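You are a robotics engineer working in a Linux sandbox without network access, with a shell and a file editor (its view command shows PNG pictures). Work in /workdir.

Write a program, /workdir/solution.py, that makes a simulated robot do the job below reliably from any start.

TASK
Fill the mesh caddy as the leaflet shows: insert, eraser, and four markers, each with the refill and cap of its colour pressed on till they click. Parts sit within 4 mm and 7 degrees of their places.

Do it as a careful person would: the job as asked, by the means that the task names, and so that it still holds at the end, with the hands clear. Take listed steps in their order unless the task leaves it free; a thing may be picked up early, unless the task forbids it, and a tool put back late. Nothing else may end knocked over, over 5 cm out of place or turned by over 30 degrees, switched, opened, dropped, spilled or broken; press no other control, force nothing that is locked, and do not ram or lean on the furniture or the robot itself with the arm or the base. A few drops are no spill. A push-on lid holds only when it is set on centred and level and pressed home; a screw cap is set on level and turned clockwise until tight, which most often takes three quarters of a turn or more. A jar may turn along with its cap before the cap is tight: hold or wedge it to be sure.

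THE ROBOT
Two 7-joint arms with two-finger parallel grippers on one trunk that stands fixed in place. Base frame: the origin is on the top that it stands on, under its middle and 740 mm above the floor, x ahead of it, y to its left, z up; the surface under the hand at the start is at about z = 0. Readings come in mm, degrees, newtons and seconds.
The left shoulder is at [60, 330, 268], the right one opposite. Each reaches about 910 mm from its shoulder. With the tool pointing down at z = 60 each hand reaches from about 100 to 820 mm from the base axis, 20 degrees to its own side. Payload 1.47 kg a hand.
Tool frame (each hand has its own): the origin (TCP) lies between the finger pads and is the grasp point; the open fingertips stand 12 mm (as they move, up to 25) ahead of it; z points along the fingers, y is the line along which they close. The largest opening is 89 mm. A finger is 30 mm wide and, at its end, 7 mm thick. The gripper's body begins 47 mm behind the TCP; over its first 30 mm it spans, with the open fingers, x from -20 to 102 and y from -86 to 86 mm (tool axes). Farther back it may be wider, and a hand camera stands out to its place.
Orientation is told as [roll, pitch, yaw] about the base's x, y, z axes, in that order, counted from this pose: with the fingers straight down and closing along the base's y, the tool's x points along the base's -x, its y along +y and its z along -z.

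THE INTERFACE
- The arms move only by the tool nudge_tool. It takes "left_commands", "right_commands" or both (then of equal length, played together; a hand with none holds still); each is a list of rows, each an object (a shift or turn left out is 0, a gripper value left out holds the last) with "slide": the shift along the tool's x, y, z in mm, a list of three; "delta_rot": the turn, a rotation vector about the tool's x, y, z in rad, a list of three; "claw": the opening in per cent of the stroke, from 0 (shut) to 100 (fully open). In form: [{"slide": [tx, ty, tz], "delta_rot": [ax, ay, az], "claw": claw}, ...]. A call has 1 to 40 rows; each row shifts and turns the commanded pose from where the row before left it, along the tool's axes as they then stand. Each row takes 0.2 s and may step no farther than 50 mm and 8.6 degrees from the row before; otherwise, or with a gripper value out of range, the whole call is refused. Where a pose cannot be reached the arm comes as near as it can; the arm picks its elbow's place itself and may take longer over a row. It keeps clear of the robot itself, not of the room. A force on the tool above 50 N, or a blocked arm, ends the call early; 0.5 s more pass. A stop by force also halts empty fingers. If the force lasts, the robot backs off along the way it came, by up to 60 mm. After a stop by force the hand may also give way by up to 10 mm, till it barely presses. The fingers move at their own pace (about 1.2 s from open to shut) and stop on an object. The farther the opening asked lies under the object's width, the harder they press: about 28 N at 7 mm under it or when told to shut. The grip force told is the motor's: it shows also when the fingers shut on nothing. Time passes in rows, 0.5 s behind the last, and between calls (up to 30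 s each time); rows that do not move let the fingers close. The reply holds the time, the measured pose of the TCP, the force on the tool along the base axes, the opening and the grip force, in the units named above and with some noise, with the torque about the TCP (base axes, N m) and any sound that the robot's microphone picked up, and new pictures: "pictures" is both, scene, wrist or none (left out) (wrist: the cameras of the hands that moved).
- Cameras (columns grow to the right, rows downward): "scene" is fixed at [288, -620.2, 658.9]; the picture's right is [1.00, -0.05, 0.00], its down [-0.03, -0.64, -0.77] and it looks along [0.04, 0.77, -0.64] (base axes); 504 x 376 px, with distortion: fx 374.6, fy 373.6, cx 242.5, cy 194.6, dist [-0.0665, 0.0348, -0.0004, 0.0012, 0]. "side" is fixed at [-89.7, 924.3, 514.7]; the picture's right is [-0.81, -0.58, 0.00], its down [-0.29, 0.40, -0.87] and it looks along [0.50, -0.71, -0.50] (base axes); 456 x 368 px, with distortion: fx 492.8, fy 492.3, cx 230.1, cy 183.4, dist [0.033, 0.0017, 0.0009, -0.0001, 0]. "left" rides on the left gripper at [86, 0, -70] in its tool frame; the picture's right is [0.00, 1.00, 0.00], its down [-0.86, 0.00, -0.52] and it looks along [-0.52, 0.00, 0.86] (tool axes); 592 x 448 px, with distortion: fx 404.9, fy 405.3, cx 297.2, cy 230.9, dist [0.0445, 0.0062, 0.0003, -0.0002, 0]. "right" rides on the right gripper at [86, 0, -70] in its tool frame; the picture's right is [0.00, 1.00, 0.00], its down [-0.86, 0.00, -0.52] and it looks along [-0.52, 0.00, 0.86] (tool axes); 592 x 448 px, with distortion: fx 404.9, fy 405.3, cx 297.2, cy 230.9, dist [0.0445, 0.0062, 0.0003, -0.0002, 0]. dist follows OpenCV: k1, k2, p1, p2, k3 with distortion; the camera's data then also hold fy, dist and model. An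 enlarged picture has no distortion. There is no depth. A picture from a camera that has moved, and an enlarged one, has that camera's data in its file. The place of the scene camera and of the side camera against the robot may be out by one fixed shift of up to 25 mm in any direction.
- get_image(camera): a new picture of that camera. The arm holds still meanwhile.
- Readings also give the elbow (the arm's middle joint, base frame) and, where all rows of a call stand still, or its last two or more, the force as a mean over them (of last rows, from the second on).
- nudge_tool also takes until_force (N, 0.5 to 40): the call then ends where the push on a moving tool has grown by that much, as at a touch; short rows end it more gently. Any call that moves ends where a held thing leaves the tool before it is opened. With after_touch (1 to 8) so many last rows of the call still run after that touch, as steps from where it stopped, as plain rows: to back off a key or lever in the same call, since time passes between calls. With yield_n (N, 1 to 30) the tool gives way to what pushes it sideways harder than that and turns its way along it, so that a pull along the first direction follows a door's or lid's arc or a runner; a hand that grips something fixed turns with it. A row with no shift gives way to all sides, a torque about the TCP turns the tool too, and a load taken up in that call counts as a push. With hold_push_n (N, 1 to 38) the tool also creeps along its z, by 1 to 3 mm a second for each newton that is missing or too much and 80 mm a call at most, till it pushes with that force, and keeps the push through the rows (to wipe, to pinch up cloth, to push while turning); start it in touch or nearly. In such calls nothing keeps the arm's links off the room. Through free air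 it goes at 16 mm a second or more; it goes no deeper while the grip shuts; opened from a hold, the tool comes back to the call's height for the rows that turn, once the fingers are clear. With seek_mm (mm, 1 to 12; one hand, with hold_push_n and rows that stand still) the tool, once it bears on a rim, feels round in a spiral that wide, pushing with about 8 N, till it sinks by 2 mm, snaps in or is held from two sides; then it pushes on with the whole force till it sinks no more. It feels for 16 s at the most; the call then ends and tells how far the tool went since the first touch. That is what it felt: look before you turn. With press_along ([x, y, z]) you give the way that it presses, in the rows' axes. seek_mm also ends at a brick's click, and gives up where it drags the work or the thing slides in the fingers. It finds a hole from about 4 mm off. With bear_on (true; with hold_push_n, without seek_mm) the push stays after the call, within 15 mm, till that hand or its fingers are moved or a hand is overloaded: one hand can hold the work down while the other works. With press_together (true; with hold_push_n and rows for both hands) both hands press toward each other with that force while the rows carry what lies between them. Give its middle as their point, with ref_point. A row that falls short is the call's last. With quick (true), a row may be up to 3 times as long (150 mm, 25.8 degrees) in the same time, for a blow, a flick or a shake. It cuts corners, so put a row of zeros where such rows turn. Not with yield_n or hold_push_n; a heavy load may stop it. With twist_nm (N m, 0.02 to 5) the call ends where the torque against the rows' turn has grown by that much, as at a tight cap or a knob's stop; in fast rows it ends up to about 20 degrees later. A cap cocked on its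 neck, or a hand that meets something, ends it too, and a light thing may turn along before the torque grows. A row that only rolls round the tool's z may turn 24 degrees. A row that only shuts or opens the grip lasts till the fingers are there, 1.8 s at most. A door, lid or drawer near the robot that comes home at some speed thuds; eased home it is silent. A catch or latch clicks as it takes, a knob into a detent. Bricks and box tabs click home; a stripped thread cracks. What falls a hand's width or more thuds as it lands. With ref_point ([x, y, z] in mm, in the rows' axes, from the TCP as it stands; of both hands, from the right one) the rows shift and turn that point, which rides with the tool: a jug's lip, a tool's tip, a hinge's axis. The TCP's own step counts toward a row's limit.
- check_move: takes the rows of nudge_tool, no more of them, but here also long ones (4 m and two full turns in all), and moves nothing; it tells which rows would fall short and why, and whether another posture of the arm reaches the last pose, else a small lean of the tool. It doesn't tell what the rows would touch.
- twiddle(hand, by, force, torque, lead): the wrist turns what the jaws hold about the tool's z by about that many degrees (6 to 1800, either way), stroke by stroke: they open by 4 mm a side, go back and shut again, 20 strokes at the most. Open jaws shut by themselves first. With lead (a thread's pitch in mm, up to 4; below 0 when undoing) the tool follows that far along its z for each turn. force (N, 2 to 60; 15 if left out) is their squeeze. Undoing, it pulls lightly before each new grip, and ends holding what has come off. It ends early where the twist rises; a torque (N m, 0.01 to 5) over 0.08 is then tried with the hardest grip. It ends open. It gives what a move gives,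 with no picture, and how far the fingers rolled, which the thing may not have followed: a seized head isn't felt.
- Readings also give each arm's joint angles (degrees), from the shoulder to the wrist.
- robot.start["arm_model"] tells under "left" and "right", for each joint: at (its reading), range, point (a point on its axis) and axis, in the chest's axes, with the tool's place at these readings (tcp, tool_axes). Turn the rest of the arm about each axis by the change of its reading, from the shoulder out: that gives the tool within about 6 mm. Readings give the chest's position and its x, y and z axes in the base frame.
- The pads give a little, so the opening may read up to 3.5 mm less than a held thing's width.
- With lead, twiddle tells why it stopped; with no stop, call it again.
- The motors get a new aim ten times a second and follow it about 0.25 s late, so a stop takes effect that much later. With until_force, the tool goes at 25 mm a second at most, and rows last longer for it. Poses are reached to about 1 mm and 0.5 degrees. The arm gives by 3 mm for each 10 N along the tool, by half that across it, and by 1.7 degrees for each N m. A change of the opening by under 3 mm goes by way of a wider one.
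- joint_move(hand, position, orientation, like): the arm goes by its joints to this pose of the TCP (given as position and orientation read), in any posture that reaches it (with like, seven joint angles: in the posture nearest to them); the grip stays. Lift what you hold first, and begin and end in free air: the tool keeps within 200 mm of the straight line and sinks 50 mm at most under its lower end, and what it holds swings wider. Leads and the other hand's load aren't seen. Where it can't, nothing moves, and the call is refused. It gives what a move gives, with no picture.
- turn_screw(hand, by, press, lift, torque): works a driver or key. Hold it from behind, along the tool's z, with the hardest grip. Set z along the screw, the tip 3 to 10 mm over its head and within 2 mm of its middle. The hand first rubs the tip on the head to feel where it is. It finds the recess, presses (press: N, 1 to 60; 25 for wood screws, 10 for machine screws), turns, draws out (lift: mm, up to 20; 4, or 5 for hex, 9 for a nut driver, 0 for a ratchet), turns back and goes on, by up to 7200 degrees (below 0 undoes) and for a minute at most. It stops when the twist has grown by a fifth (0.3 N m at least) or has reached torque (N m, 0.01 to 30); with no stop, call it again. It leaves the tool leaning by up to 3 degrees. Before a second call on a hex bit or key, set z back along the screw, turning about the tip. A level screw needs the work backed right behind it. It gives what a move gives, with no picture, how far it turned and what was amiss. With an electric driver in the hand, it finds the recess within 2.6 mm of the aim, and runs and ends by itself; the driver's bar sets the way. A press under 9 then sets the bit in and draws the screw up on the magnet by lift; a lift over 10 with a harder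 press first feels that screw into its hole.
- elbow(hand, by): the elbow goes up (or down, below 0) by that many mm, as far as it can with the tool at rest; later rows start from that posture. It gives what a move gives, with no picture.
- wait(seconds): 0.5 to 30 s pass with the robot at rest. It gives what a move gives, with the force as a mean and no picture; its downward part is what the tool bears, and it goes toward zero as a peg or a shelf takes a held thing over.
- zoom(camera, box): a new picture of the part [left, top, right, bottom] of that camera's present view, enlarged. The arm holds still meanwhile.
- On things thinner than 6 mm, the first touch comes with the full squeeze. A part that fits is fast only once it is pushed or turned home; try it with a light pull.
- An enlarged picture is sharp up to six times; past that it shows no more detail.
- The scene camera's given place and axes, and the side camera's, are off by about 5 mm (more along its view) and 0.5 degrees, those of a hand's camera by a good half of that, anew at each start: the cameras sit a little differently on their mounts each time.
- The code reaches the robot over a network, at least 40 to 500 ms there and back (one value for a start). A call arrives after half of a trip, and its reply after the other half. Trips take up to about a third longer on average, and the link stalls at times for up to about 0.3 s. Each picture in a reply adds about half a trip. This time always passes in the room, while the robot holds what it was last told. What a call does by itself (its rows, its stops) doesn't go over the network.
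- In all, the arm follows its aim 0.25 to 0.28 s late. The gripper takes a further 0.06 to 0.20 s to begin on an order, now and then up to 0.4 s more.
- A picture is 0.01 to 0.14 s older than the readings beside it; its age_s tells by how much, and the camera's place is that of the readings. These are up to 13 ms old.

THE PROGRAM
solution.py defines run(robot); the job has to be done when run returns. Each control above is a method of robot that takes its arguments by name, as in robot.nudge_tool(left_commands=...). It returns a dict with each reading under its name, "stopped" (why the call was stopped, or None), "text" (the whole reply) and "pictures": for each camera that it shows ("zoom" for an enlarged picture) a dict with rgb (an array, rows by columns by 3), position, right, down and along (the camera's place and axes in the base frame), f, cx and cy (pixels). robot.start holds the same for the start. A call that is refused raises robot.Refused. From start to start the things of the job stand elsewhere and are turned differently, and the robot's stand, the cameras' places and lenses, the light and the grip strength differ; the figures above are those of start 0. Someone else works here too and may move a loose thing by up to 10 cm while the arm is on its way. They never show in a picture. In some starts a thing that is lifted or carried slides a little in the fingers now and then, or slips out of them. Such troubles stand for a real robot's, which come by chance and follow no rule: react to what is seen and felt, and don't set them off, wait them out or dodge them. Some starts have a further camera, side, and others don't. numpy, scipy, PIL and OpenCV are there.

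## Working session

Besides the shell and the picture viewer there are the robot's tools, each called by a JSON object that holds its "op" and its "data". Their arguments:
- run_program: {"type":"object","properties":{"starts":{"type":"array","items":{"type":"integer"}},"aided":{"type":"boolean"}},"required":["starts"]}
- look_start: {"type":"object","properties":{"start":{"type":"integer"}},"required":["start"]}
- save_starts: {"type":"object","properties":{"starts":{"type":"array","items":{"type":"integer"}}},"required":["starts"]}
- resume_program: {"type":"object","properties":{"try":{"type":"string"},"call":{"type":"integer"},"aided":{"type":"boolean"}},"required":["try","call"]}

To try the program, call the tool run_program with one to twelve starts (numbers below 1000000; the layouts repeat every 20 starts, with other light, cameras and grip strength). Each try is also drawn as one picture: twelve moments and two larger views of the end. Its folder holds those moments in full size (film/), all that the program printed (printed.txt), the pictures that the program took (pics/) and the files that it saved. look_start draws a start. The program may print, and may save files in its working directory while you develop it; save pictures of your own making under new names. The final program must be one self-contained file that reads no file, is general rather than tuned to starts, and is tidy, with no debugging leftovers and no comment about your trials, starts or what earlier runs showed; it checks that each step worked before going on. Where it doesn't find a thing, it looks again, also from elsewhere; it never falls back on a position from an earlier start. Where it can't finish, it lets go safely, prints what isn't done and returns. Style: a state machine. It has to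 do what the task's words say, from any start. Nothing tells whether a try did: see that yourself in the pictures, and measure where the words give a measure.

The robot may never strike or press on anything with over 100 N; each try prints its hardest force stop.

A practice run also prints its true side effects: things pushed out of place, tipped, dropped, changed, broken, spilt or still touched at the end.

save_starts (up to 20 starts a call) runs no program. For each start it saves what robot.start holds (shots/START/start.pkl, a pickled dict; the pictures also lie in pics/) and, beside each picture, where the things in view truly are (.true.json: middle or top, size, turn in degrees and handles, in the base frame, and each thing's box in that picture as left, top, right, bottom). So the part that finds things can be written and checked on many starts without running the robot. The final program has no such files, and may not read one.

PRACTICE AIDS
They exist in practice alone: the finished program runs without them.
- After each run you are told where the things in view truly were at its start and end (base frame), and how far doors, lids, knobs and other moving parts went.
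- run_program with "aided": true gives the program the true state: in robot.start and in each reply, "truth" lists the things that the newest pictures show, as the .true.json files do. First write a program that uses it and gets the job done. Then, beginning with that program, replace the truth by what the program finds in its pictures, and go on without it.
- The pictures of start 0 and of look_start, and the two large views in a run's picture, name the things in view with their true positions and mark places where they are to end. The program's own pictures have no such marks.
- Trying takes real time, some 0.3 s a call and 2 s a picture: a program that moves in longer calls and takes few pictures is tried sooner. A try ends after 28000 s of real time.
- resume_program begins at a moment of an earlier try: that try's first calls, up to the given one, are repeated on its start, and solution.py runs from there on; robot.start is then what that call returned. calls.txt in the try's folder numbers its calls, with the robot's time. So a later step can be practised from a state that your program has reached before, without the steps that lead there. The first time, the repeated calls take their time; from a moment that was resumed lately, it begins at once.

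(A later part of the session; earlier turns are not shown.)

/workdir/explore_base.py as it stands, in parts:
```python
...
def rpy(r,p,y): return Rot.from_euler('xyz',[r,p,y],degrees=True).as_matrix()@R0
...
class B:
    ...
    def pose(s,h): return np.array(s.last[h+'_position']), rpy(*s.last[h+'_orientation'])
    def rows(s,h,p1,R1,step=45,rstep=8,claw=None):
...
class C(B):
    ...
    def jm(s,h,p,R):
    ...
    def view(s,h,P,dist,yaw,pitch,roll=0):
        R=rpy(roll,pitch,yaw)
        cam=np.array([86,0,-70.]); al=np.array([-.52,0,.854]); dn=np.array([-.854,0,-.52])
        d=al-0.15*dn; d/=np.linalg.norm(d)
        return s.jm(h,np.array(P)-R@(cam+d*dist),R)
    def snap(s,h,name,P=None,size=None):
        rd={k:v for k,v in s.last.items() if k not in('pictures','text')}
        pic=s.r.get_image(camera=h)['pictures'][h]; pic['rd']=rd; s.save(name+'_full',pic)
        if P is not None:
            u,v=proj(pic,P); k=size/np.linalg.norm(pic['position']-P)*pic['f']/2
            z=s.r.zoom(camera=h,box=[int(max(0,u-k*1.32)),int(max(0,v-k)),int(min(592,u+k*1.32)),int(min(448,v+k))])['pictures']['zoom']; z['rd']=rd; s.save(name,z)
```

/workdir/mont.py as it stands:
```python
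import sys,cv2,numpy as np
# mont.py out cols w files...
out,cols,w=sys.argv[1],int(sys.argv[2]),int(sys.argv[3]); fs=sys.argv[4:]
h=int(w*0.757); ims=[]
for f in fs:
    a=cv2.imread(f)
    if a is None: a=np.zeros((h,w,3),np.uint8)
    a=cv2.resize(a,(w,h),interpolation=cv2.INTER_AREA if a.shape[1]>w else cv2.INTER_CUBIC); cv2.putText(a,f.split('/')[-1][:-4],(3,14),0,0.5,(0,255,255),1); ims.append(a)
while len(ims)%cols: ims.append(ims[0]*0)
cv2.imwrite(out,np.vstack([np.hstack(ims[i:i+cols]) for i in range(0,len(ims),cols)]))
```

```bash
cd /workdir
cat > probe_base.py <<'E'
def tip(w): return 25.3-55+np.sqrt(55**2-(w/2-8.5)**2)
Z=np.array([0,0,1.])
class P(C):
    def show(b,t,h):
        l=b.last; print(t,l['clock'],l[h+'_position'],l[h+'_orientation'],'F',l[h+'_ft_force'],'w',l[h+'_width'],l[h+'_grasp_force'],'|',(l['stopped'] or '')[:60],'|',[ (k,v) for k,v in l.items() if not k.startswith(('left_','right_','chest','clock','text','pictures','stopped','truth')) and 'joints allow' not in k])
    def nd(b,h,rows,t,**k):
        b.last=b.r.nudge_tool(**{h+'_commands':rows},**k)
        if t: b.show(t,h)
    def g(b,h,p,t,R=None,step=30,claw=None,**k):
        b.nd(h,b.rows(h,p,b.pose(h)[1] if R is None else R,step=step,claw=claw),t and t+str(np.round(p,1)),**k)
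    def fine(b,h,p,t,R):
        b.g(h,p,'',R,step=15)
        for i in range(6):
            e=p-b.pose(h)[0]
            if np.abs(e[:2]).max()<.35 and abs(e[2])<.6: break
            b.nd(h,[{'slide':(R.T@(e*.8+2*Z)).tolist()},{'slide':(R.T@(-2*Z)).tolist()}],'')
        b.show(f'{t} fine{i} {np.round(p,1)}',h)
    def claw(b,h,w): b.nd(h,[{'claw':w/.888}],f'claw{w}')
    def rel(b,h,d,n,t,**k):
        b.nd(h,[{'slide':(b.pose(h)[1].T@np.array(d,float)/n).tolist()}]*n,t,**k)
a=np.radians(39.7); K=np.array([378.3,79,0]); X=np.array([np.cos(a),np.sin(a),0]); Y=np.array([-np.sin(a),np.cos(a),0]); c=K+33.3*Y
E
cat explore_base.py probe_base.py > solution.py; cat >> solution.py <<'E'
def run(robot):
    b=P(robot); h='right'
    b.jm('left',[250,450,300],rpy(0,0,0))
    R=rpy(0,0,176.8-180); o=np.array([.5,0,0])
    b.jm(h,[273.7,-200.6,140],R); b.claw(h,62)
    b.fine(h,o+[273.7,-200.6,52-14+tip(46)],'down',R)
    b.claw(h,0); b.rel(h,110*Z,4,'up')
    R=rpy(0,0,39.7-180)
    b.jm(h,c+170*Z,R)
    b.fine(h,o+c+(46+38+tip(46))*Z,'hover',R)
    b.rel(h,-6*Z,3,'in',until_force=6); b.rel(h,-32*Z,8,'in',until_force=6)
    b.claw(h,60); b.rel(h,130*Z,4,'up'); b.snap(h,'ins_done')
    b.jm(h,[300,-200,250],rpy(0,0,-60))
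    h='left'
    ax=np.array([np.cos(np.radians(12)),np.sin(np.radians(12)),0]); Q=np.array([359,315,10.5])+ax*24
    R=rpy(0,45,12); tcp=Q-R@np.array([-8,0,tip(21)-4.5]) 
    low=tcp+R@np.array([-15,0,tip(21)])
    tcp[2]+=1.5-low[2]
    b.jm(h,tcp+100*Z,R); b.claw(h,36); b.fine(h,tcp+5*Z,'pre',R); b.rel(h,-5*Z,2,'down',until_force=6); b.claw(h,0)
    rel=b.pose(h)[1].T@(np.array([359,315,10.5])-47.5*ax-b.pose(h)[0]); rel[1]=0; print('foot in tool',rel)
    b.rel(h,150*Z,5,'up')
    H=c-54*X; R=rpy(0,-45,-100)
    if not b.jm(h,H+120*Z-R@rel,R): return
    b.fine(h,H+57*Z-R@rel,'hover',R); b.snap(h,'bar_hover')
    b.rel(h,-57*Z,19,'in',until_force=5); b.snap(h,'bar_in')
    b.claw(h,32); b.rel(h,-R[:,2]*50,3,'back'); b.snap(h,'bar_done')
    b.rel(h,100*Z,3,'up')
    b.jm(h,[250,450,300],rpy(0,0,0))
    h='right'
    for i,(yaw,pitch) in enumerate(((-30,20),(-120,20),(-120,-25))):
        b.view(h,H+97*Z,220,yaw,pitch); b.snap(h,f'mouth{i}',H+90*Z,60)
    R=rpy(0,0,5-90)
    b.jm(h,[444,-60,200],rpy(0,0,-80))
E
```

```text
(no output)
```

{"op": "run_program", "data": {"starts": [0]}}

```text
start 0: the program ran to its end; ended at 109 s after 58 calls; force stops 0; side effects: none; picture: runs/008_start0/film.png
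truly, at the start (base frame, mm): mesh caddy middle [378.0, 79.0, 22.0], turned 40.0 degrees; pen insert middle [274.0, -200.0, 26.0], turned 177.0 degrees; board eraser middle [378.0, 556.0, 16.0], turned 22.0 degrees; black marker barrel middle [359.0, 315.0, 10.0], turned 102.0 degrees; red marker barrel middle [304.0, 459.0, 10.0], turned 106.0 degrees; blue marker barrel middle [294.0, 234.0, 10.0], turned 67.0 degrees; green marker barrel middle [266.0, 378.0, 10.0], turned 87.0 degrees; black refill middle [451.0, -144.0, 51.0], turned -85.0 degrees; black pen cap middle [222.0, 140.0, 23.0], turned 90.0 degrees; red refill middle [444.0, -60.0, 51.0], turned -85.0 degrees; red pen cap middle [237.0, 68.0, 23.0], turned -52.0 degrees; blue refill middle [455.0, -186.0, 51.0], turned -85.0 degrees; blue pen cap middle [388.0, -273.0, 23.0], turned -37.0 degrees; green refill middle [448.0, -102.0, 51.0], turned -85.0 degrees; green pen cap middle [126.0, 34.0, 23.0], turned -62.0 degrees; leaflet middle [614.0, 150.0, 133.0], turned -87.0 degrees
truly, at the end (base frame, mm): mesh caddy middle [378.0, 79.0, 22.0], turned 40.0 degrees; pen insert middle [356.0, 104.0, 30.0], turned 40.0 degrees; board eraser middle [378.0, 556.0, 16.0], turned 22.0 degrees; black marker barrel middle [314.0, 70.0, 52.0], turned -85.0 degrees; red marker barrel middle [304.0, 459.0, 10.0], turned 106.0 degrees; blue marker barrel middle [294.0, 234.0, 10.0], turned 67.0 degrees; green marker barrel middle [266.0, 378.0, 10.0], turned 87.0 degrees; black refill middle [451.0, -144.0, 51.0], turned -85.0 degrees; black pen cap middle [222.0, 140.0, 23.0], turned 90.0 degrees; red refill middle [444.0, -60.0, 51.0], turned -85.0 degrees; red pen cap middle [237.0, 68.0, 23.0],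 turned -52.0 degrees; blue refill middle [455.0, -186.0, 51.0], turned -85.0 degrees; blue pen cap middle [388.0, -273.0, 23.0], turned -37.0 degrees; green refill middle [448.0, -102.0, 51.0], turned -85.0 degrees; green pen cap middle [126.0, 34.0, 23.0], turned -62.0 degrees; refill rack middle [449.0, -123.0, 18.0], turned -85.0 degrees
claw62 11.2 [273.9, -200.7, 139.7] [-0.2, -0.2, -3.1] F [-0.1, 0.0, -0.2] w 61.9 0.1 |  | []
down fine3 [ 274.2 -200.6   61.4] 16.8 [274.1, -200.3, 61.3] [-0.1, 0.1, -3.1] F [1.2, 0.4, 0.3] w 61.9 0.0 |  | []
claw0 19.0 [273.6, -200.9, 61.2] [0.3, 0.1, -3.1] F [-0.1, 0.1, 0.2] w 46.1 27.5 |  | []
up 20.6 [274.2, -201.2, 170.7] [0.3, 0.2, -3.1] F [1.0, -0.1, -0.9] w 46.1 27.4 |  | []
hover fine5 [357.5 104.6 107.4] 34.3 [357.4, 105.0, 107.5] [0.0, 0.0, -140.2] F [1.1, 0.3, 0.2] w 46.1 27.2 |  | []
in 35.7 [357.0, 104.9, 100.7] [0.1, 0.0, -140.1] F [-0.7, -0.7, -1.7] w 46.1 27.4 |  | []
in 38.1 [356.5, 104.1, 68.6] [0.0, 0.0, -140.2] F [-0.5, -0.7, -0.7] w 46.1 28.1 |  | []
claw60 39.5 [356.7, 104.4, 68.9] [0.0, 0.0, -140.2] F [-0.6, 0.0, -0.3] w 60.3 0.1 |  | []
up 41.2 [355.9, 104.2, 198.1] [0.0, 0.1, -140.1] F [-0.2, -0.4, -0.5] w 60.3 0.1 |  | []
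claw36 54.7 [391.0, 321.8, 129.7] [-0.2, 45.2, 11.9] F [0.5, -0.6, -0.1] w 36.1 0.1 |  | []
pre fine5 [391.3 321.9  35. ] 64.4 [391.4, 322.0, 35.0] [0.3, 44.8, 12.2] F [-0.7, 0.5, 0.1] w 36.1 0.0 |  | []
down 65.6 [390.2, 322.2, 30.4] [0.3, 44.8, 12.2] F [0.2, -0.4, -0.4] w 36.1 0.0 |  | []
claw0 67.3 [390.2, 322.2, 30.5] [0.3, 44.8, 12.2] F [-0.7, -0.8, -0.2] w 20.4 27.9 |  | []
foot in tool [42.329986    0.         70.21912949]
up 69.1 [391.5, 322.5, 180.9] [0.3, 44.8, 12.3] F [0.7, 0.5, -0.5] w 20.4 27.8 |  | []
hover fine3 [318.9  89.5 136.6] 80.8 [318.7, 89.7, 136.7] [-0.1, -45.0, -99.8] F [-0.4, -0.3, 0.8] w 20.4 27.7 |  | []
in 86.0 [318.4, 89.6, 84.5] [-0.1, -45.0, -99.8] F [-0.6, 0.6, 0.7] w 20.4 27.8 | stopped in row 19 (left hand): the force on the tool changed | []
claw32 87.7 [318.4, 89.5, 84.5] [-0.1, -45.0, -99.8] F [0.0, 0.3, 0.6] w 31.6 0.1 |  | []
back 89.1 [325.1, 123.7, 120.2] [-0.1, -45.0, -99.7] F [0.5, 0.8, 0.6] w 31.6 0.0 |  | []
up 91.0 [324.5, 124.1, 219.0] [0.0, -44.9, -99.7] F [0.3, -0.1, 0.2] w 31.6 0.0 |  | []
```

```bash
cd /workdir
cat explore_base.py probe_base.py > solution.py; cat >> solution.py <<'E'
def run(robot):
    b=P(robot) if 'arm_model' in robot.start else None
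    if b is None: print(list(robot.start)); return
    h='right'; R=rpy(0,0,-80); o=np.array([.5,0,0])
    b.claw(h,30)
    F=np.array([444,-60,0.])
    b.fine(h,F+o+(71.5+tip(16))*Z,'grip',R); b.claw(h,0); b.snap(h,'ref_grip')
    b.rel(h,45*Z,6,'up'); b.rel(h,70*Z,3,'up'); b.snap(h,'ref_held')
    H=np.array([314.3,70,0]); R=rpy(0,0,-50)
    b.jm(h,H+215*Z,R)
    b.fine(h,H+o+(102+67.5+tip(16))*Z,'hover',R); b.snap(h,'ref_hover')
    b.rel(h,-9*Z,4,'in',until_force=4)
    if b.last['stopped']: return
    b.rel(h,-50*Z,12,'in',until_force=4); b.snap(h,'ref_in')
    for i in range(16):
        b.rel(h,-1.5*Z,1,'press')
        if b.last[h+'_ft_force'][2]>35: break
    b.snap(h,'ref_pressed')
    b.rel(h,8*Z,3,'unload'); b.claw(h,30); b.rel(h,80*Z,3,'up')
    b.view(h,H+105*Z,220,-60,-30); b.snap(h,'ref_done',H+105*Z,70)
    F=np.array([237,68,0.]); R=rpy(0,0,-80)
    b.jm(h,F+180*Z,R); b.claw(h,38)
    b.fine(h,F+o+(45-20+tip(22))*Z,'grip',R); b.claw(h,0); b.snap(h,'cap_grip')
    b.rel(h,150*Z,5,'up'); b.snap(h,'cap_held')
    R=rpy(0,0,-50); b.jm(h,H+200*Z,R)
    b.fine(h,H+o+(130+25+tip(22))*Z,'hover',R); b.snap(h,'cap_hover')
    b.rel(h,-45*Z,15,'in',until_force=4)
    for i in range(16):
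        b.rel(h,-1.5*Z,1,'press')
        if b.last[h+'_ft_force'][2]>35: break
    b.snap(h,'cap_pressed')
    b.rel(h,8*Z,3,'unload'); b.claw(h,36); b.rel(h,80*Z,3,'up')
    b.view(h,H+105*Z,220,-60,-30); b.snap(h,'cap_done',H+105*Z,80)
E
```

```text
(no output)
```

{"op": "resume_program", "data": {"try": "008_start0", "call": 58}}

```text
start 0: the program ran to its end; ended at 201 s after 74 calls; force stops 0; side effects: none; picture: runs/009_start0/film.png
truly, at the start (base frame, mm): mesh caddy middle [378.0, 79.0, 22.0], turned 40.0 degrees; pen insert middle [274.0, -200.0, 26.0], turned 177.0 degrees; board eraser middle [378.0, 556.0, 16.0], turned 22.0 degrees; black marker barrel middle [359.0, 315.0, 10.0], turned 102.0 degrees; red marker barrel middle [304.0, 459.0, 10.0], turned 106.0 degrees; blue marker barrel middle [294.0, 234.0, 10.0], turned 67.0 degrees; green marker barrel middle [266.0, 378.0, 10.0], turned 87.0 degrees; black refill middle [451.0, -144.0, 51.0], turned -85.0 degrees; black pen cap middle [222.0, 140.0, 23.0], turned 90.0 degrees; red refill middle [444.0, -60.0, 51.0], turned -85.0 degrees; red pen cap middle [237.0, 68.0, 23.0], turned -52.0 degrees; blue refill middle [455.0, -186.0, 51.0], turned -85.0 degrees; blue pen cap middle [388.0, -273.0, 23.0], turned -37.0 degrees; green refill middle [448.0, -102.0, 51.0], turned -85.0 degrees; green pen cap middle [126.0, 34.0, 23.0], turned -62.0 degrees; leaflet middle [614.0, 150.0, 133.0], turned -87.0 degrees
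truly, at the end (base frame, mm): mesh caddy middle [379.0, 80.0, 22.0], turned 40.0 degrees; pen insert middle [358.0, 107.0, 30.0], turned 40.0 degrees; board eraser middle [378.0, 556.0, 16.0], turned 22.0 degrees; black marker barrel middle [317.0, 73.0, 52.0], turned -89.0 degrees; red marker barrel middle [304.0, 459.0, 10.0], turned 106.0 degrees; blue marker barrel middle [294.0, 234.0, 10.0], turned 67.0 degrees; green marker barrel middle [266.0, 378.0, 10.0], turned 87.0 degrees; black refill middle [452.0, -144.0, 51.0], turned -85.0 degrees; black pen cap middle [222.0, 140.0, 23.0], turned 90.0 degrees; red refill middle [318.0, 74.0, 80.0], turned -59.0 degrees; red pen cap middle [317.0, 73.0, 112.0], turned -25.0 degrees; blue refill middle [455.0, -186.0, 51.0], turned -85.0 degrees; blue pen cap middle [388.0, -273.0, 23.0], turned -37.0 degrees; green refill middle [448.0, -102.0, 51.0], turned -85.0 degrees; green pen cap middle [126.0, 34.0, 23.0], turned -62.0 degrees; leaflet middle [614.0, 150.0, 133.0], turned -87.0 degrees
, 0.3] w 30.0 0.0 |  | []
up 152.3 [315.4, 70.2, 198.9] [0.0, 0.2, -49.7] F [-0.2, 0.7, -1.3] w 30.0 0.2 |  | []
claw38 159.1 [237.2, 67.8, 179.9] [-0.1, 0.0, -79.9] F [-0.8, -1.0, -0.2] w 38.0 0.1 |  | []
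grip fine2 [237.5  68.   50.2] 164.1 [237.2, 67.7, 50.6] [-0.1, 0.0, -79.9] F [0.3, -0.3, 0.7] w 38.0 0.1 |  | []
claw0 165.7 [237.1, 67.8, 50.6] [-0.1, 0.0, -79.9] F [0.6, -1.0, 0.4] w 22.8 28.2 |  | []
up 167.9 [235.5, 68.1, 200.7] [-0.2, 0.0, -79.9] F [0.2, 0.5, 0.3] w 22.8 27.2 |  | []
hover fine0 [314.8  70.  180.2] 171.8 [314.6, 69.9, 180.8] [0.1, -0.1, -49.8] F [-1.8, -0.3, -0.2] w 22.8 28.2 |  | []
in 176.2 [314.6, 70.3, 139.7] [0.1, 0.0, -49.8] F [-0.3, 0.5, 1.1] w 22.8 28.1 | stopped in row 15 (right hand): the force on the tool change | []
press 177.2 [314.7, 70.8, 139.5] [0.2, 0.0, -49.8] F [0.3, -0.3, 3.2] w 22.8 27.6 |  | []
press 178.2 [314.9, 71.4, 139.4] [0.1, 0.0, -49.8] F [-0.9, -0.8, 5.3] w 22.8 27.4 |  | []
press 179.2 [315.3, 71.5, 139.4] [0.2, 0.0, -49.8] F [-1.7, 0.2, 7.6] w 22.8 28.2 |  | []
press 180.3 [315.2, 71.2, 139.3] [0.3, 0.1, -49.8] F [-1.7, -0.5, 10.2] w 22.8 28.0 |  | []
press 181.2 [315.4, 71.4, 139.2] [0.4, 0.1, -49.8] F [0.3, -1.4, 10.6] w 22.8 27.8 |  | []
press 182.2 [315.9, 72.4, 139.1] [0.4, 0.1, -49.8] F [-1.1, -0.9, 14.5] w 22.8 27.7 |  | []
press 183.3 [316.4, 72.5, 139.0] [0.5, 0.1, -49.8] F [-1.8, -1.3, 16.7] w 22.8 28.3 |  | []
press 184.3 [316.3, 72.9, 138.9] [0.6, 0.1, -49.8] F [-2.0, -2.8, 19.2] w 22.8 28.5 |  | []
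press 185.4 [316.5, 73.4, 138.7] [0.6, 0.1, -49.8] F [-2.4, -2.9, 21.1] w 22.8 28.2 |  | []
press 186.4 [316.4, 73.4, 138.6] [0.6, 0.2, -49.8] F [-3.0, -3.8, 22.4] w 22.8 28.3 |  | []
press 187.5 [316.4, 73.6, 137.5] [0.5, 0.2, -49.7] F [-3.7, -3.2, 23.5] w 22.8 28.0 |  | []
press 188.5 [316.7, 74.2, 136.3] [0.6, 0.2, -49.8] F [-2.0, -2.4, 24.3] w 22.8 28.0 |  | []
press 189.5 [316.5, 74.3, 135.4] [0.6, 0.2, -49.8] F [-3.0, -3.3, 25.3] w 22.8 27.7 |  | []
press 190.6 [316.8, 74.5, 134.1] [0.5, 0.3, -49.7] F [-3.4, -2.7, 25.1] w 22.8 28.2 |  | []
press 191.7 [316.5, 74.1, 133.2] [0.7, 0.3, -49.7] F [-2.8, -1.8, 24.9] w 22.8 28.1 |  | []
press 192.6 [316.7, 74.5, 131.1] [0.6, 0.2, -49.8] F [-2.1, -3.0, 24.3] w 22.8 28.0 |  | []
unload 194.5 [316.2, 73.5, 131.1] [0.8, 0.3, -49.8] F [-0.4, 0.8, 11.7] w 22.8 27.7 |  | []
claw36 196.3 [316.1, 73.4, 131.3] [0.8, 0.3, -49.7] F [0.6, -0.2, -0.2] w 35.5 0.1 |  | []
up 197.7 [315.1, 69.1, 203.8] [0.1, 0.3, -49.8] F [-0.4, -0.5, -0.2] w 35.5 0.0 |  | []
```

```bash
cd /workdir; head -27 runs/009_start0/printed.txt | cut -c1-230; cd runs/009_start0; python3 ../../mont.py ../../v/a.png 4 480 ref_grip_full.png ref_held_full.png ref_hover_full.png ref_pressed_full.png ref_done.png cap_held_full.png cap_hover_full.png cap_done.png
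```

```text
claw30 110.2 [443.8, -60.2, 199.8] [-0.2, -0.1, -80.2] F [0.7, -0.4, -0.1] w 30.4 0.0 |  | []
grip fine1 [444.5 -60.   96.8] 113.6 [444.8, -60.0, 96.9] [0.3, -0.2, -79.7] F [-0.5, 0.5, 0.3] w 30.4 0.1 |  | []
claw0 115.2 [444.7, -60.0, 96.8] [0.2, -0.2, -79.7] F [0.4, 0.0, 0.7] w 16.7 28.1 |  | []
up 117.7 [444.9, -59.3, 142.6] [0.3, -0.2, -79.7] F [0.2, 0.3, -0.2] w 16.7 28.0 |  | []
up 119.1 [444.3, -59.4, 212.4] [0.2, -0.2, -79.7] F [-0.3, 1.2, -0.5] w 16.7 28.0 |  | []
hover fine1 [314.8  70.  194.8] 125.4 [315.0, 69.8, 195.0] [-0.3, 0.1, -49.8] F [-0.1, -0.4, -0.7] w 16.7 28.0 |  | []
in 127.5 [314.9, 70.5, 185.2] [-0.3, 0.1, -49.8] F [-0.2, 0.8, 0.4] w 16.7 27.5 |  | []
in 130.7 [314.4, 70.3, 135.8] [-0.3, 0.1, -49.7] F [0.6, -0.3, 0.4] w 16.7 28.1 |  | []
press 132.1 [314.5, 70.5, 133.5] [-0.3, 0.1, -49.8] F [0.3, 0.4, 0.2] w 16.7 27.9 |  | []
press 133.1 [314.6, 70.6, 132.8] [-0.2, 0.1, -49.8] F [0.3, -0.2, 0.4] w 16.7 27.6 |  | []
press 134.1 [314.6, 70.6, 131.5] [-0.3, 0.1, -49.8] F [0.2, 0.6, -0.5] w 16.7 28.0 |  | []
press 135.1 [314.5, 69.3, 129.6] [-0.3, 0.1, -49.8] F [-0.5, 0.4, 0.3] w 16.7 28.0 |  | []
press 136.1 [314.5, 70.7, 128.3] [-0.2, 0.1, -49.7] F [-0.1, 0.8, -0.4] w 16.7 27.5 |  | []
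press 137.2 [314.4, 70.0, 126.9] [-0.3, 0.1, -49.8] F [0.1, -0.6, 0.3] w 16.7 27.8 |  | []
press 138.2 [314.3, 70.0, 125.7] [-0.2, 0.1, -49.8] F [-0.2, 0.7, 0.0] w 16.7 27.6 |  | []
press 139.2 [315.2, 70.8, 125.6] [-0.1, 0.1, -49.8] F [0.4, -0.2, 3.5] w 16.7 28.1 |  | []
press 140.2 [315.1, 70.9, 125.5] [0.0, 0.1, -49.8] F [-0.8, -0.9, 5.4] w 16.7 28.2 |  | []
press 141.2 [315.6, 72.0, 125.4] [-0.2, 0.1, -49.8] F [-0.3, -0.4, 6.3] w 16.7 27.3 |  | []
press 142.2 [315.7, 72.4, 125.3] [-0.1, 0.1, -49.8] F [0.0, -2.2, 10.2] w 16.7 28.1 |  | []
press 143.2 [316.1, 72.5, 125.3] [0.0, 0.1, -49.8] F [-1.2, -1.3, 11.4] w 16.7 28.0 |  | []
press 144.2 [316.5, 72.7, 125.2] [0.1, 0.2, -49.7] F [0.2, -1.8, 13.3] w 16.7 28.1 |  | []
press 145.2 [316.6, 73.0, 125.1] [0.3, 0.2, -49.8] F [-0.5, -1.8, 15.5] w 16.7 27.9 |  | []
press 146.3 [316.8, 73.9, 125.3] [0.3, 0.2, -49.8] F [-0.3, -1.5, 18.0] w 16.7 28.1 |  | []
press 147.3 [317.3, 74.0, 125.0] [0.5, 0.3, -49.7] F [-0.5, -1.2, 20.2] w 16.7 27.6 |  | []
unload 149.1 [315.6, 72.5, 125.3] [0.4, 0.2, -49.8] F [0.6, 0.4, 7.0] w 16.7 28.1 |  | []
claw30 150.9 [315.6, 72.5, 125.5] [0.4, 0.3, -49.8] F [0.3, -0.2, 0.3] w 30.0 0.0 |  | []
up 152.3 [315.4, 70.2, 198.9] [0.0, 0.2, -49.7] F [-0.2, 0.7, -1.3] w 30.0 0.2 |  | []
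```

View /workdir/v/a.png

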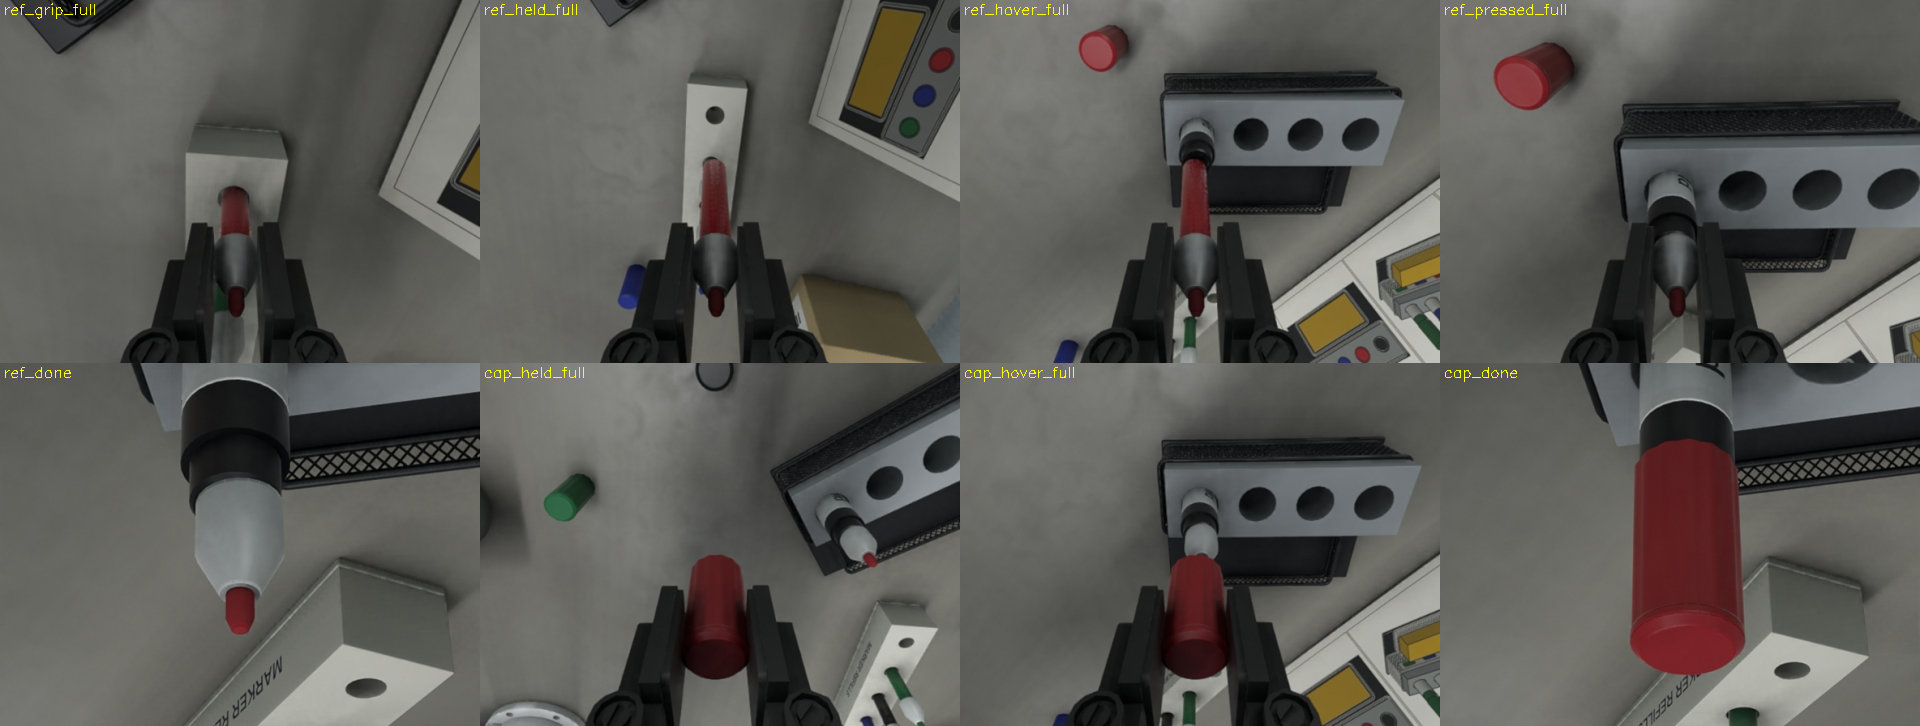

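```bash
cd /workdir; python3 - <<'E'
s=open('solution.py').read()
s=s.replace("F=np.array([444,-60,0.])","F=np.array([451.3,-143.8,0.]); b.jm(h,F+200*Z,R)").replace("F=np.array([237,68,0.])","F=np.array([222,140,0.])")
s=s.replace("        if t: b.show(t,h)","        if t: b.show(t,h)\n        x=[l for l in b.last['text'].split('\\n') if not l.startswith(('left','right','chest','clock'))]\n        if x: print('   TEXT',x)")
s=s.replace("b.rel(h,-50*Z,12,'in',until_force=4)","b.rel(h,-54*Z,13,'in',until_force=4)")
open('solution.py','w').write(s)
E
```

```text
(no output)
```

{"op": "resume_program", "data": {"try": "008_start0", "call": 58}}

```text
start 0: the program ran to its end; ended at 213 s after 80 calls; force stops 0; side effects: none; picture: runs/010_start0/film.png
truly, at the start (base frame, mm): mesh caddy middle [378.0, 79.0, 22.0], turned 40.0 degrees; pen insert middle [274.0, -200.0, 26.0], turned 177.0 degrees; board eraser middle [378.0, 556.0, 16.0], turned 22.0 degrees; black marker barrel middle [359.0, 315.0, 10.0], turned 102.0 degrees; red marker barrel middle [304.0, 459.0, 10.0], turned 106.0 degrees; blue marker barrel middle [294.0, 234.0, 10.0], turned 67.0 degrees; green marker barrel middle [266.0, 378.0, 10.0], turned 87.0 degrees; black refill middle [451.0, -144.0, 51.0], turned -85.0 degrees; black pen cap middle [222.0, 140.0, 23.0], turned 90.0 degrees; red refill middle [444.0, -60.0, 51.0], turned -85.0 degrees; red pen cap middle [237.0, 68.0, 23.0], turned -52.0 degrees; blue refill middle [455.0, -186.0, 51.0], turned -85.0 degrees; blue pen cap middle [388.0, -273.0, 23.0], turned -37.0 degrees; green refill middle [448.0, -102.0, 51.0], turned -85.0 degrees; green pen cap middle [126.0, 34.0, 23.0], turned -62.0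 degrees; leaflet middle [614.0, 150.0, 133.0], turned -87.0 degrees
truly, at the end (base frame, mm): mesh caddy middle [379.0, 80.0, 22.0], turned 40.0 degrees; pen insert middle [358.0, 107.0, 30.0], turned 40.0 degrees; board eraser middle [378.0, 556.0, 16.0], turned 22.0 degrees; black marker barrel middle [318.0, 73.0, 52.0], turned -91.0 degrees; red marker barrel middle [304.0, 459.0, 10.0], turned 106.0 degrees; blue marker barrel middle [294.0, 234.0, 10.0], turned 67.0 degrees; green marker barrel middle [266.0, 378.0, 10.0], turned 87.0 degrees; black refill middle [318.0, 73.0, 80.0], turned -61.0 degrees; black pen cap middle [318.0, 73.0, 112.0], turned 117.0 degrees; red refill middle [444.0, -60.0, 51.0], turned -85.0 degrees; red pen cap middle [237.0, 68.0, 23.0], turned -52.0 degrees; blue refill middle [455.0, -186.0, 51.0], turned -85.0 degrees; blue pen cap middle [388.0, -273.0, 23.0], turned -37.0 degrees; green refill middle [448.0, -102.0, 51.0], turned -85.0 degrees; green pen cap middle [126.0, 34.0, 23.0], turned -62.0 degrees; leaflet middle [614.0, 150.0, 133.0], turned -87.0 degrees
22.5 140.   50.2] 172.5 [222.6, 140.3, 50.2] [0.1, -0.1, -80.0] F [0.0, -1.8, -0.3] w 38.0 0.0 |  | []
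claw0 174.1 [222.5, 140.3, 50.4] [0.1, -0.1, -80.0] F [0.1, -0.4, 0.6] w 22.4 27.9 |  | []
up 176.4 [222.5, 141.4, 200.5] [0.0, -0.2, -80.0] F [0.7, 0.6, -1.2] w 22.4 28.2 |  | []
hover fine2 [314.8  70.  180.2] 182.9 [315.1, 69.8, 180.3] [0.0, 0.3, -50.0] F [0.2, -0.3, -0.3] w 22.4 28.2 |  | []
in 187.5 [315.2, 71.2, 140.6] [0.0, 0.3, -50.0] F [-0.2, 1.0, 0.7] w 22.4 27.7 | stopped in row 15 (right hand): the force on the tool change | []
   TEXT ["stopped in row 15 (right hand): the force on the tool changed by as much as was asked; the commanded pose now lies on the row's line, as far along as the tool got"]
press 188.5 [315.5, 70.7, 140.5] [0.2, 0.4, -50.0] F [-0.1, -0.1, 2.9] w 22.4 27.7 |  | []
press 189.5 [315.9, 71.8, 140.1] [0.2, 0.4, -50.0] F [-1.0, -0.9, 4.7] w 22.4 27.4 |  | []
press 190.6 [315.9, 72.6, 140.0] [0.4, 0.4, -50.0] F [0.5, 0.4, 7.7] w 22.4 28.1 |  | []
press 191.7 [315.8, 71.8, 139.9] [0.5, 0.5, -50.0] F [-1.1, -0.1, 8.8] w 22.4 27.9 |  | []
press 192.6 [316.4, 72.4, 138.9] [0.3, 0.4, -50.0] F [-0.4, -0.6, 11.4] w 22.4 28.1 |  | [('heard', 'snap')]
   TEXT ['heard: snap']
press 193.6 [316.7, 72.9, 138.9] [0.3, 0.4, -50.0] F [-1.4, -1.4, 12.7] w 22.4 28.3 |  | []
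press 194.6 [316.6, 73.8, 138.7] [0.4, 0.4, -50.0] F [-1.0, -2.5, 16.5] w 22.4 28.1 |  | []
press 195.6 [316.9, 73.5, 138.7] [0.5, 0.6, -50.0] F [-1.9, -0.6, 16.9] w 22.4 27.5 |  | []
press 196.7 [316.7, 74.0, 138.6] [0.5, 0.5, -50.0] F [-1.8, -2.6, 18.1] w 22.4 28.0 |  | []
press 197.7 [316.7, 74.1, 138.6] [0.6, 0.5, -50.0] F [-2.7, -2.3, 23.4] w 22.4 28.0 |  | []
press 198.7 [316.6, 74.5, 138.5] [0.6, 0.6, -50.0] F [-3.3, -2.9, 23.4] w 22.4 27.8 |  | []
press 199.7 [316.6, 74.8, 138.4] [0.7, 0.7, -50.0] F [-3.3, -3.7, 26.7] w 22.4 28.2 |  | []
press 200.7 [317.0, 75.3, 138.3] [0.7, 0.7, -50.0] F [-3.2, -3.6, 28.2] w 22.4 28.1 |  | []
press 201.7 [317.1, 75.7, 137.9] [0.6, 0.9, -49.9] F [-5.0, -3.3, 29.7] w 22.4 28.2 |  | []
press 202.7 [316.8, 75.7, 137.3] [0.7, 0.8, -50.0] F [-3.8, -3.3, 32.4] w 22.4 28.1 |  | []
press 203.7 [317.1, 76.1, 137.0] [0.7, 0.9, -49.9] F [-4.8, -4.6, 34.4] w 22.4 28.2 |  | []
unload 205.6 [316.8, 75.2, 137.2] [0.7, 0.9, -50.0] F [-1.9, 0.1, 19.7] w 22.4 27.8 |  | []
claw36 207.9 [316.5, 75.1, 137.7] [0.7, 0.9, -50.0] F [-0.7, -0.8, 0.1] w 36.6 0.1 |  | []
up 209.2 [314.1, 72.9, 203.2] [0.1, 0.2, -50.0] F [-0.3, -1.0, -0.2] w 36.6 0.0 |  | []
```

```bash
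cd /workdir; cut -c1-200 runs/010_start0/printed.txt | head -34
```

```text
claw30 110.2 [443.8, -60.2, 199.8] [-0.2, -0.1, -80.2] F [0.7, -0.4, -0.1] w 30.4 0.0 |  | []
grip fine1 [ 451.8 -143.8   96.8] 117.0 [451.6, -143.6, 96.3] [-0.1, 0.0, -79.9] F [0.4, 0.0, 0.6] w 30.4 0.0 |  | []
claw0 118.6 [451.9, -143.6, 96.5] [-0.1, 0.0, -80.0] F [0.0, -0.2, -0.4] w 16.6 28.0 |  | []
up 121.1 [452.6, -143.3, 142.2] [-0.1, 0.0, -79.9] F [-0.9, 0.4, -0.4] w 16.6 28.1 |  | []
up 122.4 [452.0, -142.9, 212.6] [-0.2, 0.0, -79.9] F [0.3, 0.1, -1.4] w 16.6 28.1 |  | []
hover fine5 [314.8  70.  194.8] 135.2 [314.1, 69.7, 194.8] [0.1, -0.1, -49.9] F [0.1, 0.6, -0.3] w 16.6 27.7 |  | []
in 137.2 [314.1, 69.5, 185.5] [0.0, -0.1, -49.9] F [0.4, -0.5, 0.3] w 16.6 27.4 |  | []
in 140.6 [313.5, 69.2, 130.7] [0.0, -0.1, -49.9] F [0.2, -0.1, 0.6] w 16.6 27.3 |  | []
press 142.1 [314.9, 69.2, 129.5] [0.0, -0.1, -49.9] F [-0.1, -0.1, -0.3] w 16.6 27.8 |  | []
press 143.1 [314.5, 69.1, 128.2] [0.0, -0.1, -49.9] F [-0.3, 0.8, -0.2] w 16.6 27.8 |  | []
press 144.0 [314.5, 69.4, 126.9] [0.0, -0.1, -49.9] F [-0.6, -0.5, -0.3] w 16.6 28.0 |  | []
press 145.1 [314.2, 69.9, 126.5] [0.1, 0.0, -49.9] F [-0.5, -0.2, 2.1] w 16.6 27.7 |  | []
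press 146.1 [313.9, 69.9, 125.7] [0.1, -0.1, -49.9] F [0.6, -0.9, 3.2] w 16.6 27.6 |  | [('heard', 'snap')]
   TEXT ['heard: snap']
press 147.1 [314.2, 70.4, 125.6] [0.0, -0.1, -49.9] F [0.0, -0.4, 6.5] w 16.6 28.3 |  | []
press 148.2 [314.8, 71.0, 125.3] [0.1, 0.0, -49.8] F [-0.8, -1.4, 9.5] w 16.6 28.3 |  | []
press 149.2 [315.6, 71.5, 125.4] [0.1, 0.0, -49.8] F [-1.5, -2.0, 10.6] w 16.6 27.9 |  | []
press 150.3 [315.7, 71.7, 125.4] [0.3, 0.0, -49.8] F [-0.5, -1.0, 12.0] w 16.6 28.1 |  | []
press 151.3 [315.8, 72.4, 125.1] [0.3, 0.0, -49.9] F [-1.6, -1.2, 14.6] w 16.6 28.0 |  | []
press 152.3 [316.5, 72.9, 125.1] [0.5, 0.1, -49.8] F [-1.1, -2.0, 16.1] w 16.6 27.7 |  | []
press 153.3 [316.7, 73.7, 124.7] [0.6, 0.0, -49.9] F [-1.0, -2.5, 19.7] w 16.6 27.9 |  | []
press 154.3 [316.5, 73.9, 124.7] [0.8, 0.0, -49.9] F [-1.4, -2.0, 21.7] w 16.6 28.0 |  | []
press 155.3 [316.8, 74.4, 124.8] [0.8, 0.1, -49.9] F [-1.1, -2.5, 25.2] w 16.6 27.4 |  | []
press 156.4 [316.9, 74.5, 124.4] [0.8, 0.2, -49.8] F [-1.6, -3.3, 25.5] w 16.6 27.6 |  | []
press 157.4 [316.9, 74.8, 123.5] [0.8, 0.2, -49.8] F [-2.2, -2.2, 26.1] w 16.6 27.8 |  | []
unload 159.2 [315.9, 72.9, 123.3] [0.7, 0.2, -49.8] F [-0.3, 0.9, 14.2] w 16.6 27.5 |  | []
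claw30 161.5 [315.5, 72.3, 123.3] [0.6, 0.2, -49.8] F [-0.9, -0.4, 0.3] w 29.7 0.0 |  | []
up 162.9 [313.9, 69.8, 194.8] [0.0, 0.1, -50.3] F [0.9, -0.5, -0.6] w 29.7 0.0 |  | []
claw38 169.8 [222.7, 139.7, 180.0] [0.1, -0.1, -80.0] F [0.1, 0.8, -0.2] w 38.0 0.1 |  | []
grip fine0 [222.5 140.   50.2] 172.5 [222.6, 140.3, 50.2] [0.1, -0.1, -80.0] F [0.0, -1.8, -0.3] w 38.0 0.0 |  | []
claw0 174.1 [222.5, 140.3, 50.4] [0.1, -0.1, -80.0] F [0.1, -0.4, 0.6] w 22.4 27.9 |  | []
up 176.4 [222.5, 141.4, 200.5] [0.0, -0.2, -80.0] F [0.7, 0.6, -1.2] w 22.4 28.2 |  | []
hover fine2 [314.8  70.  180.2] 182.9 [315.1, 69.8, 180.3] [0.0, 0.3, -50.0] F [0.2, -0.3, -0.3] w 22.4 28.2 |  | []
in 187.5 [315.2, 71.2, 140.6] [0.0, 0.3, -50.0] F [-0.2, 1.0, 0.7] w 22.4 27.7 | stopped in row 15 (right hand): the force on the tool change | []
```

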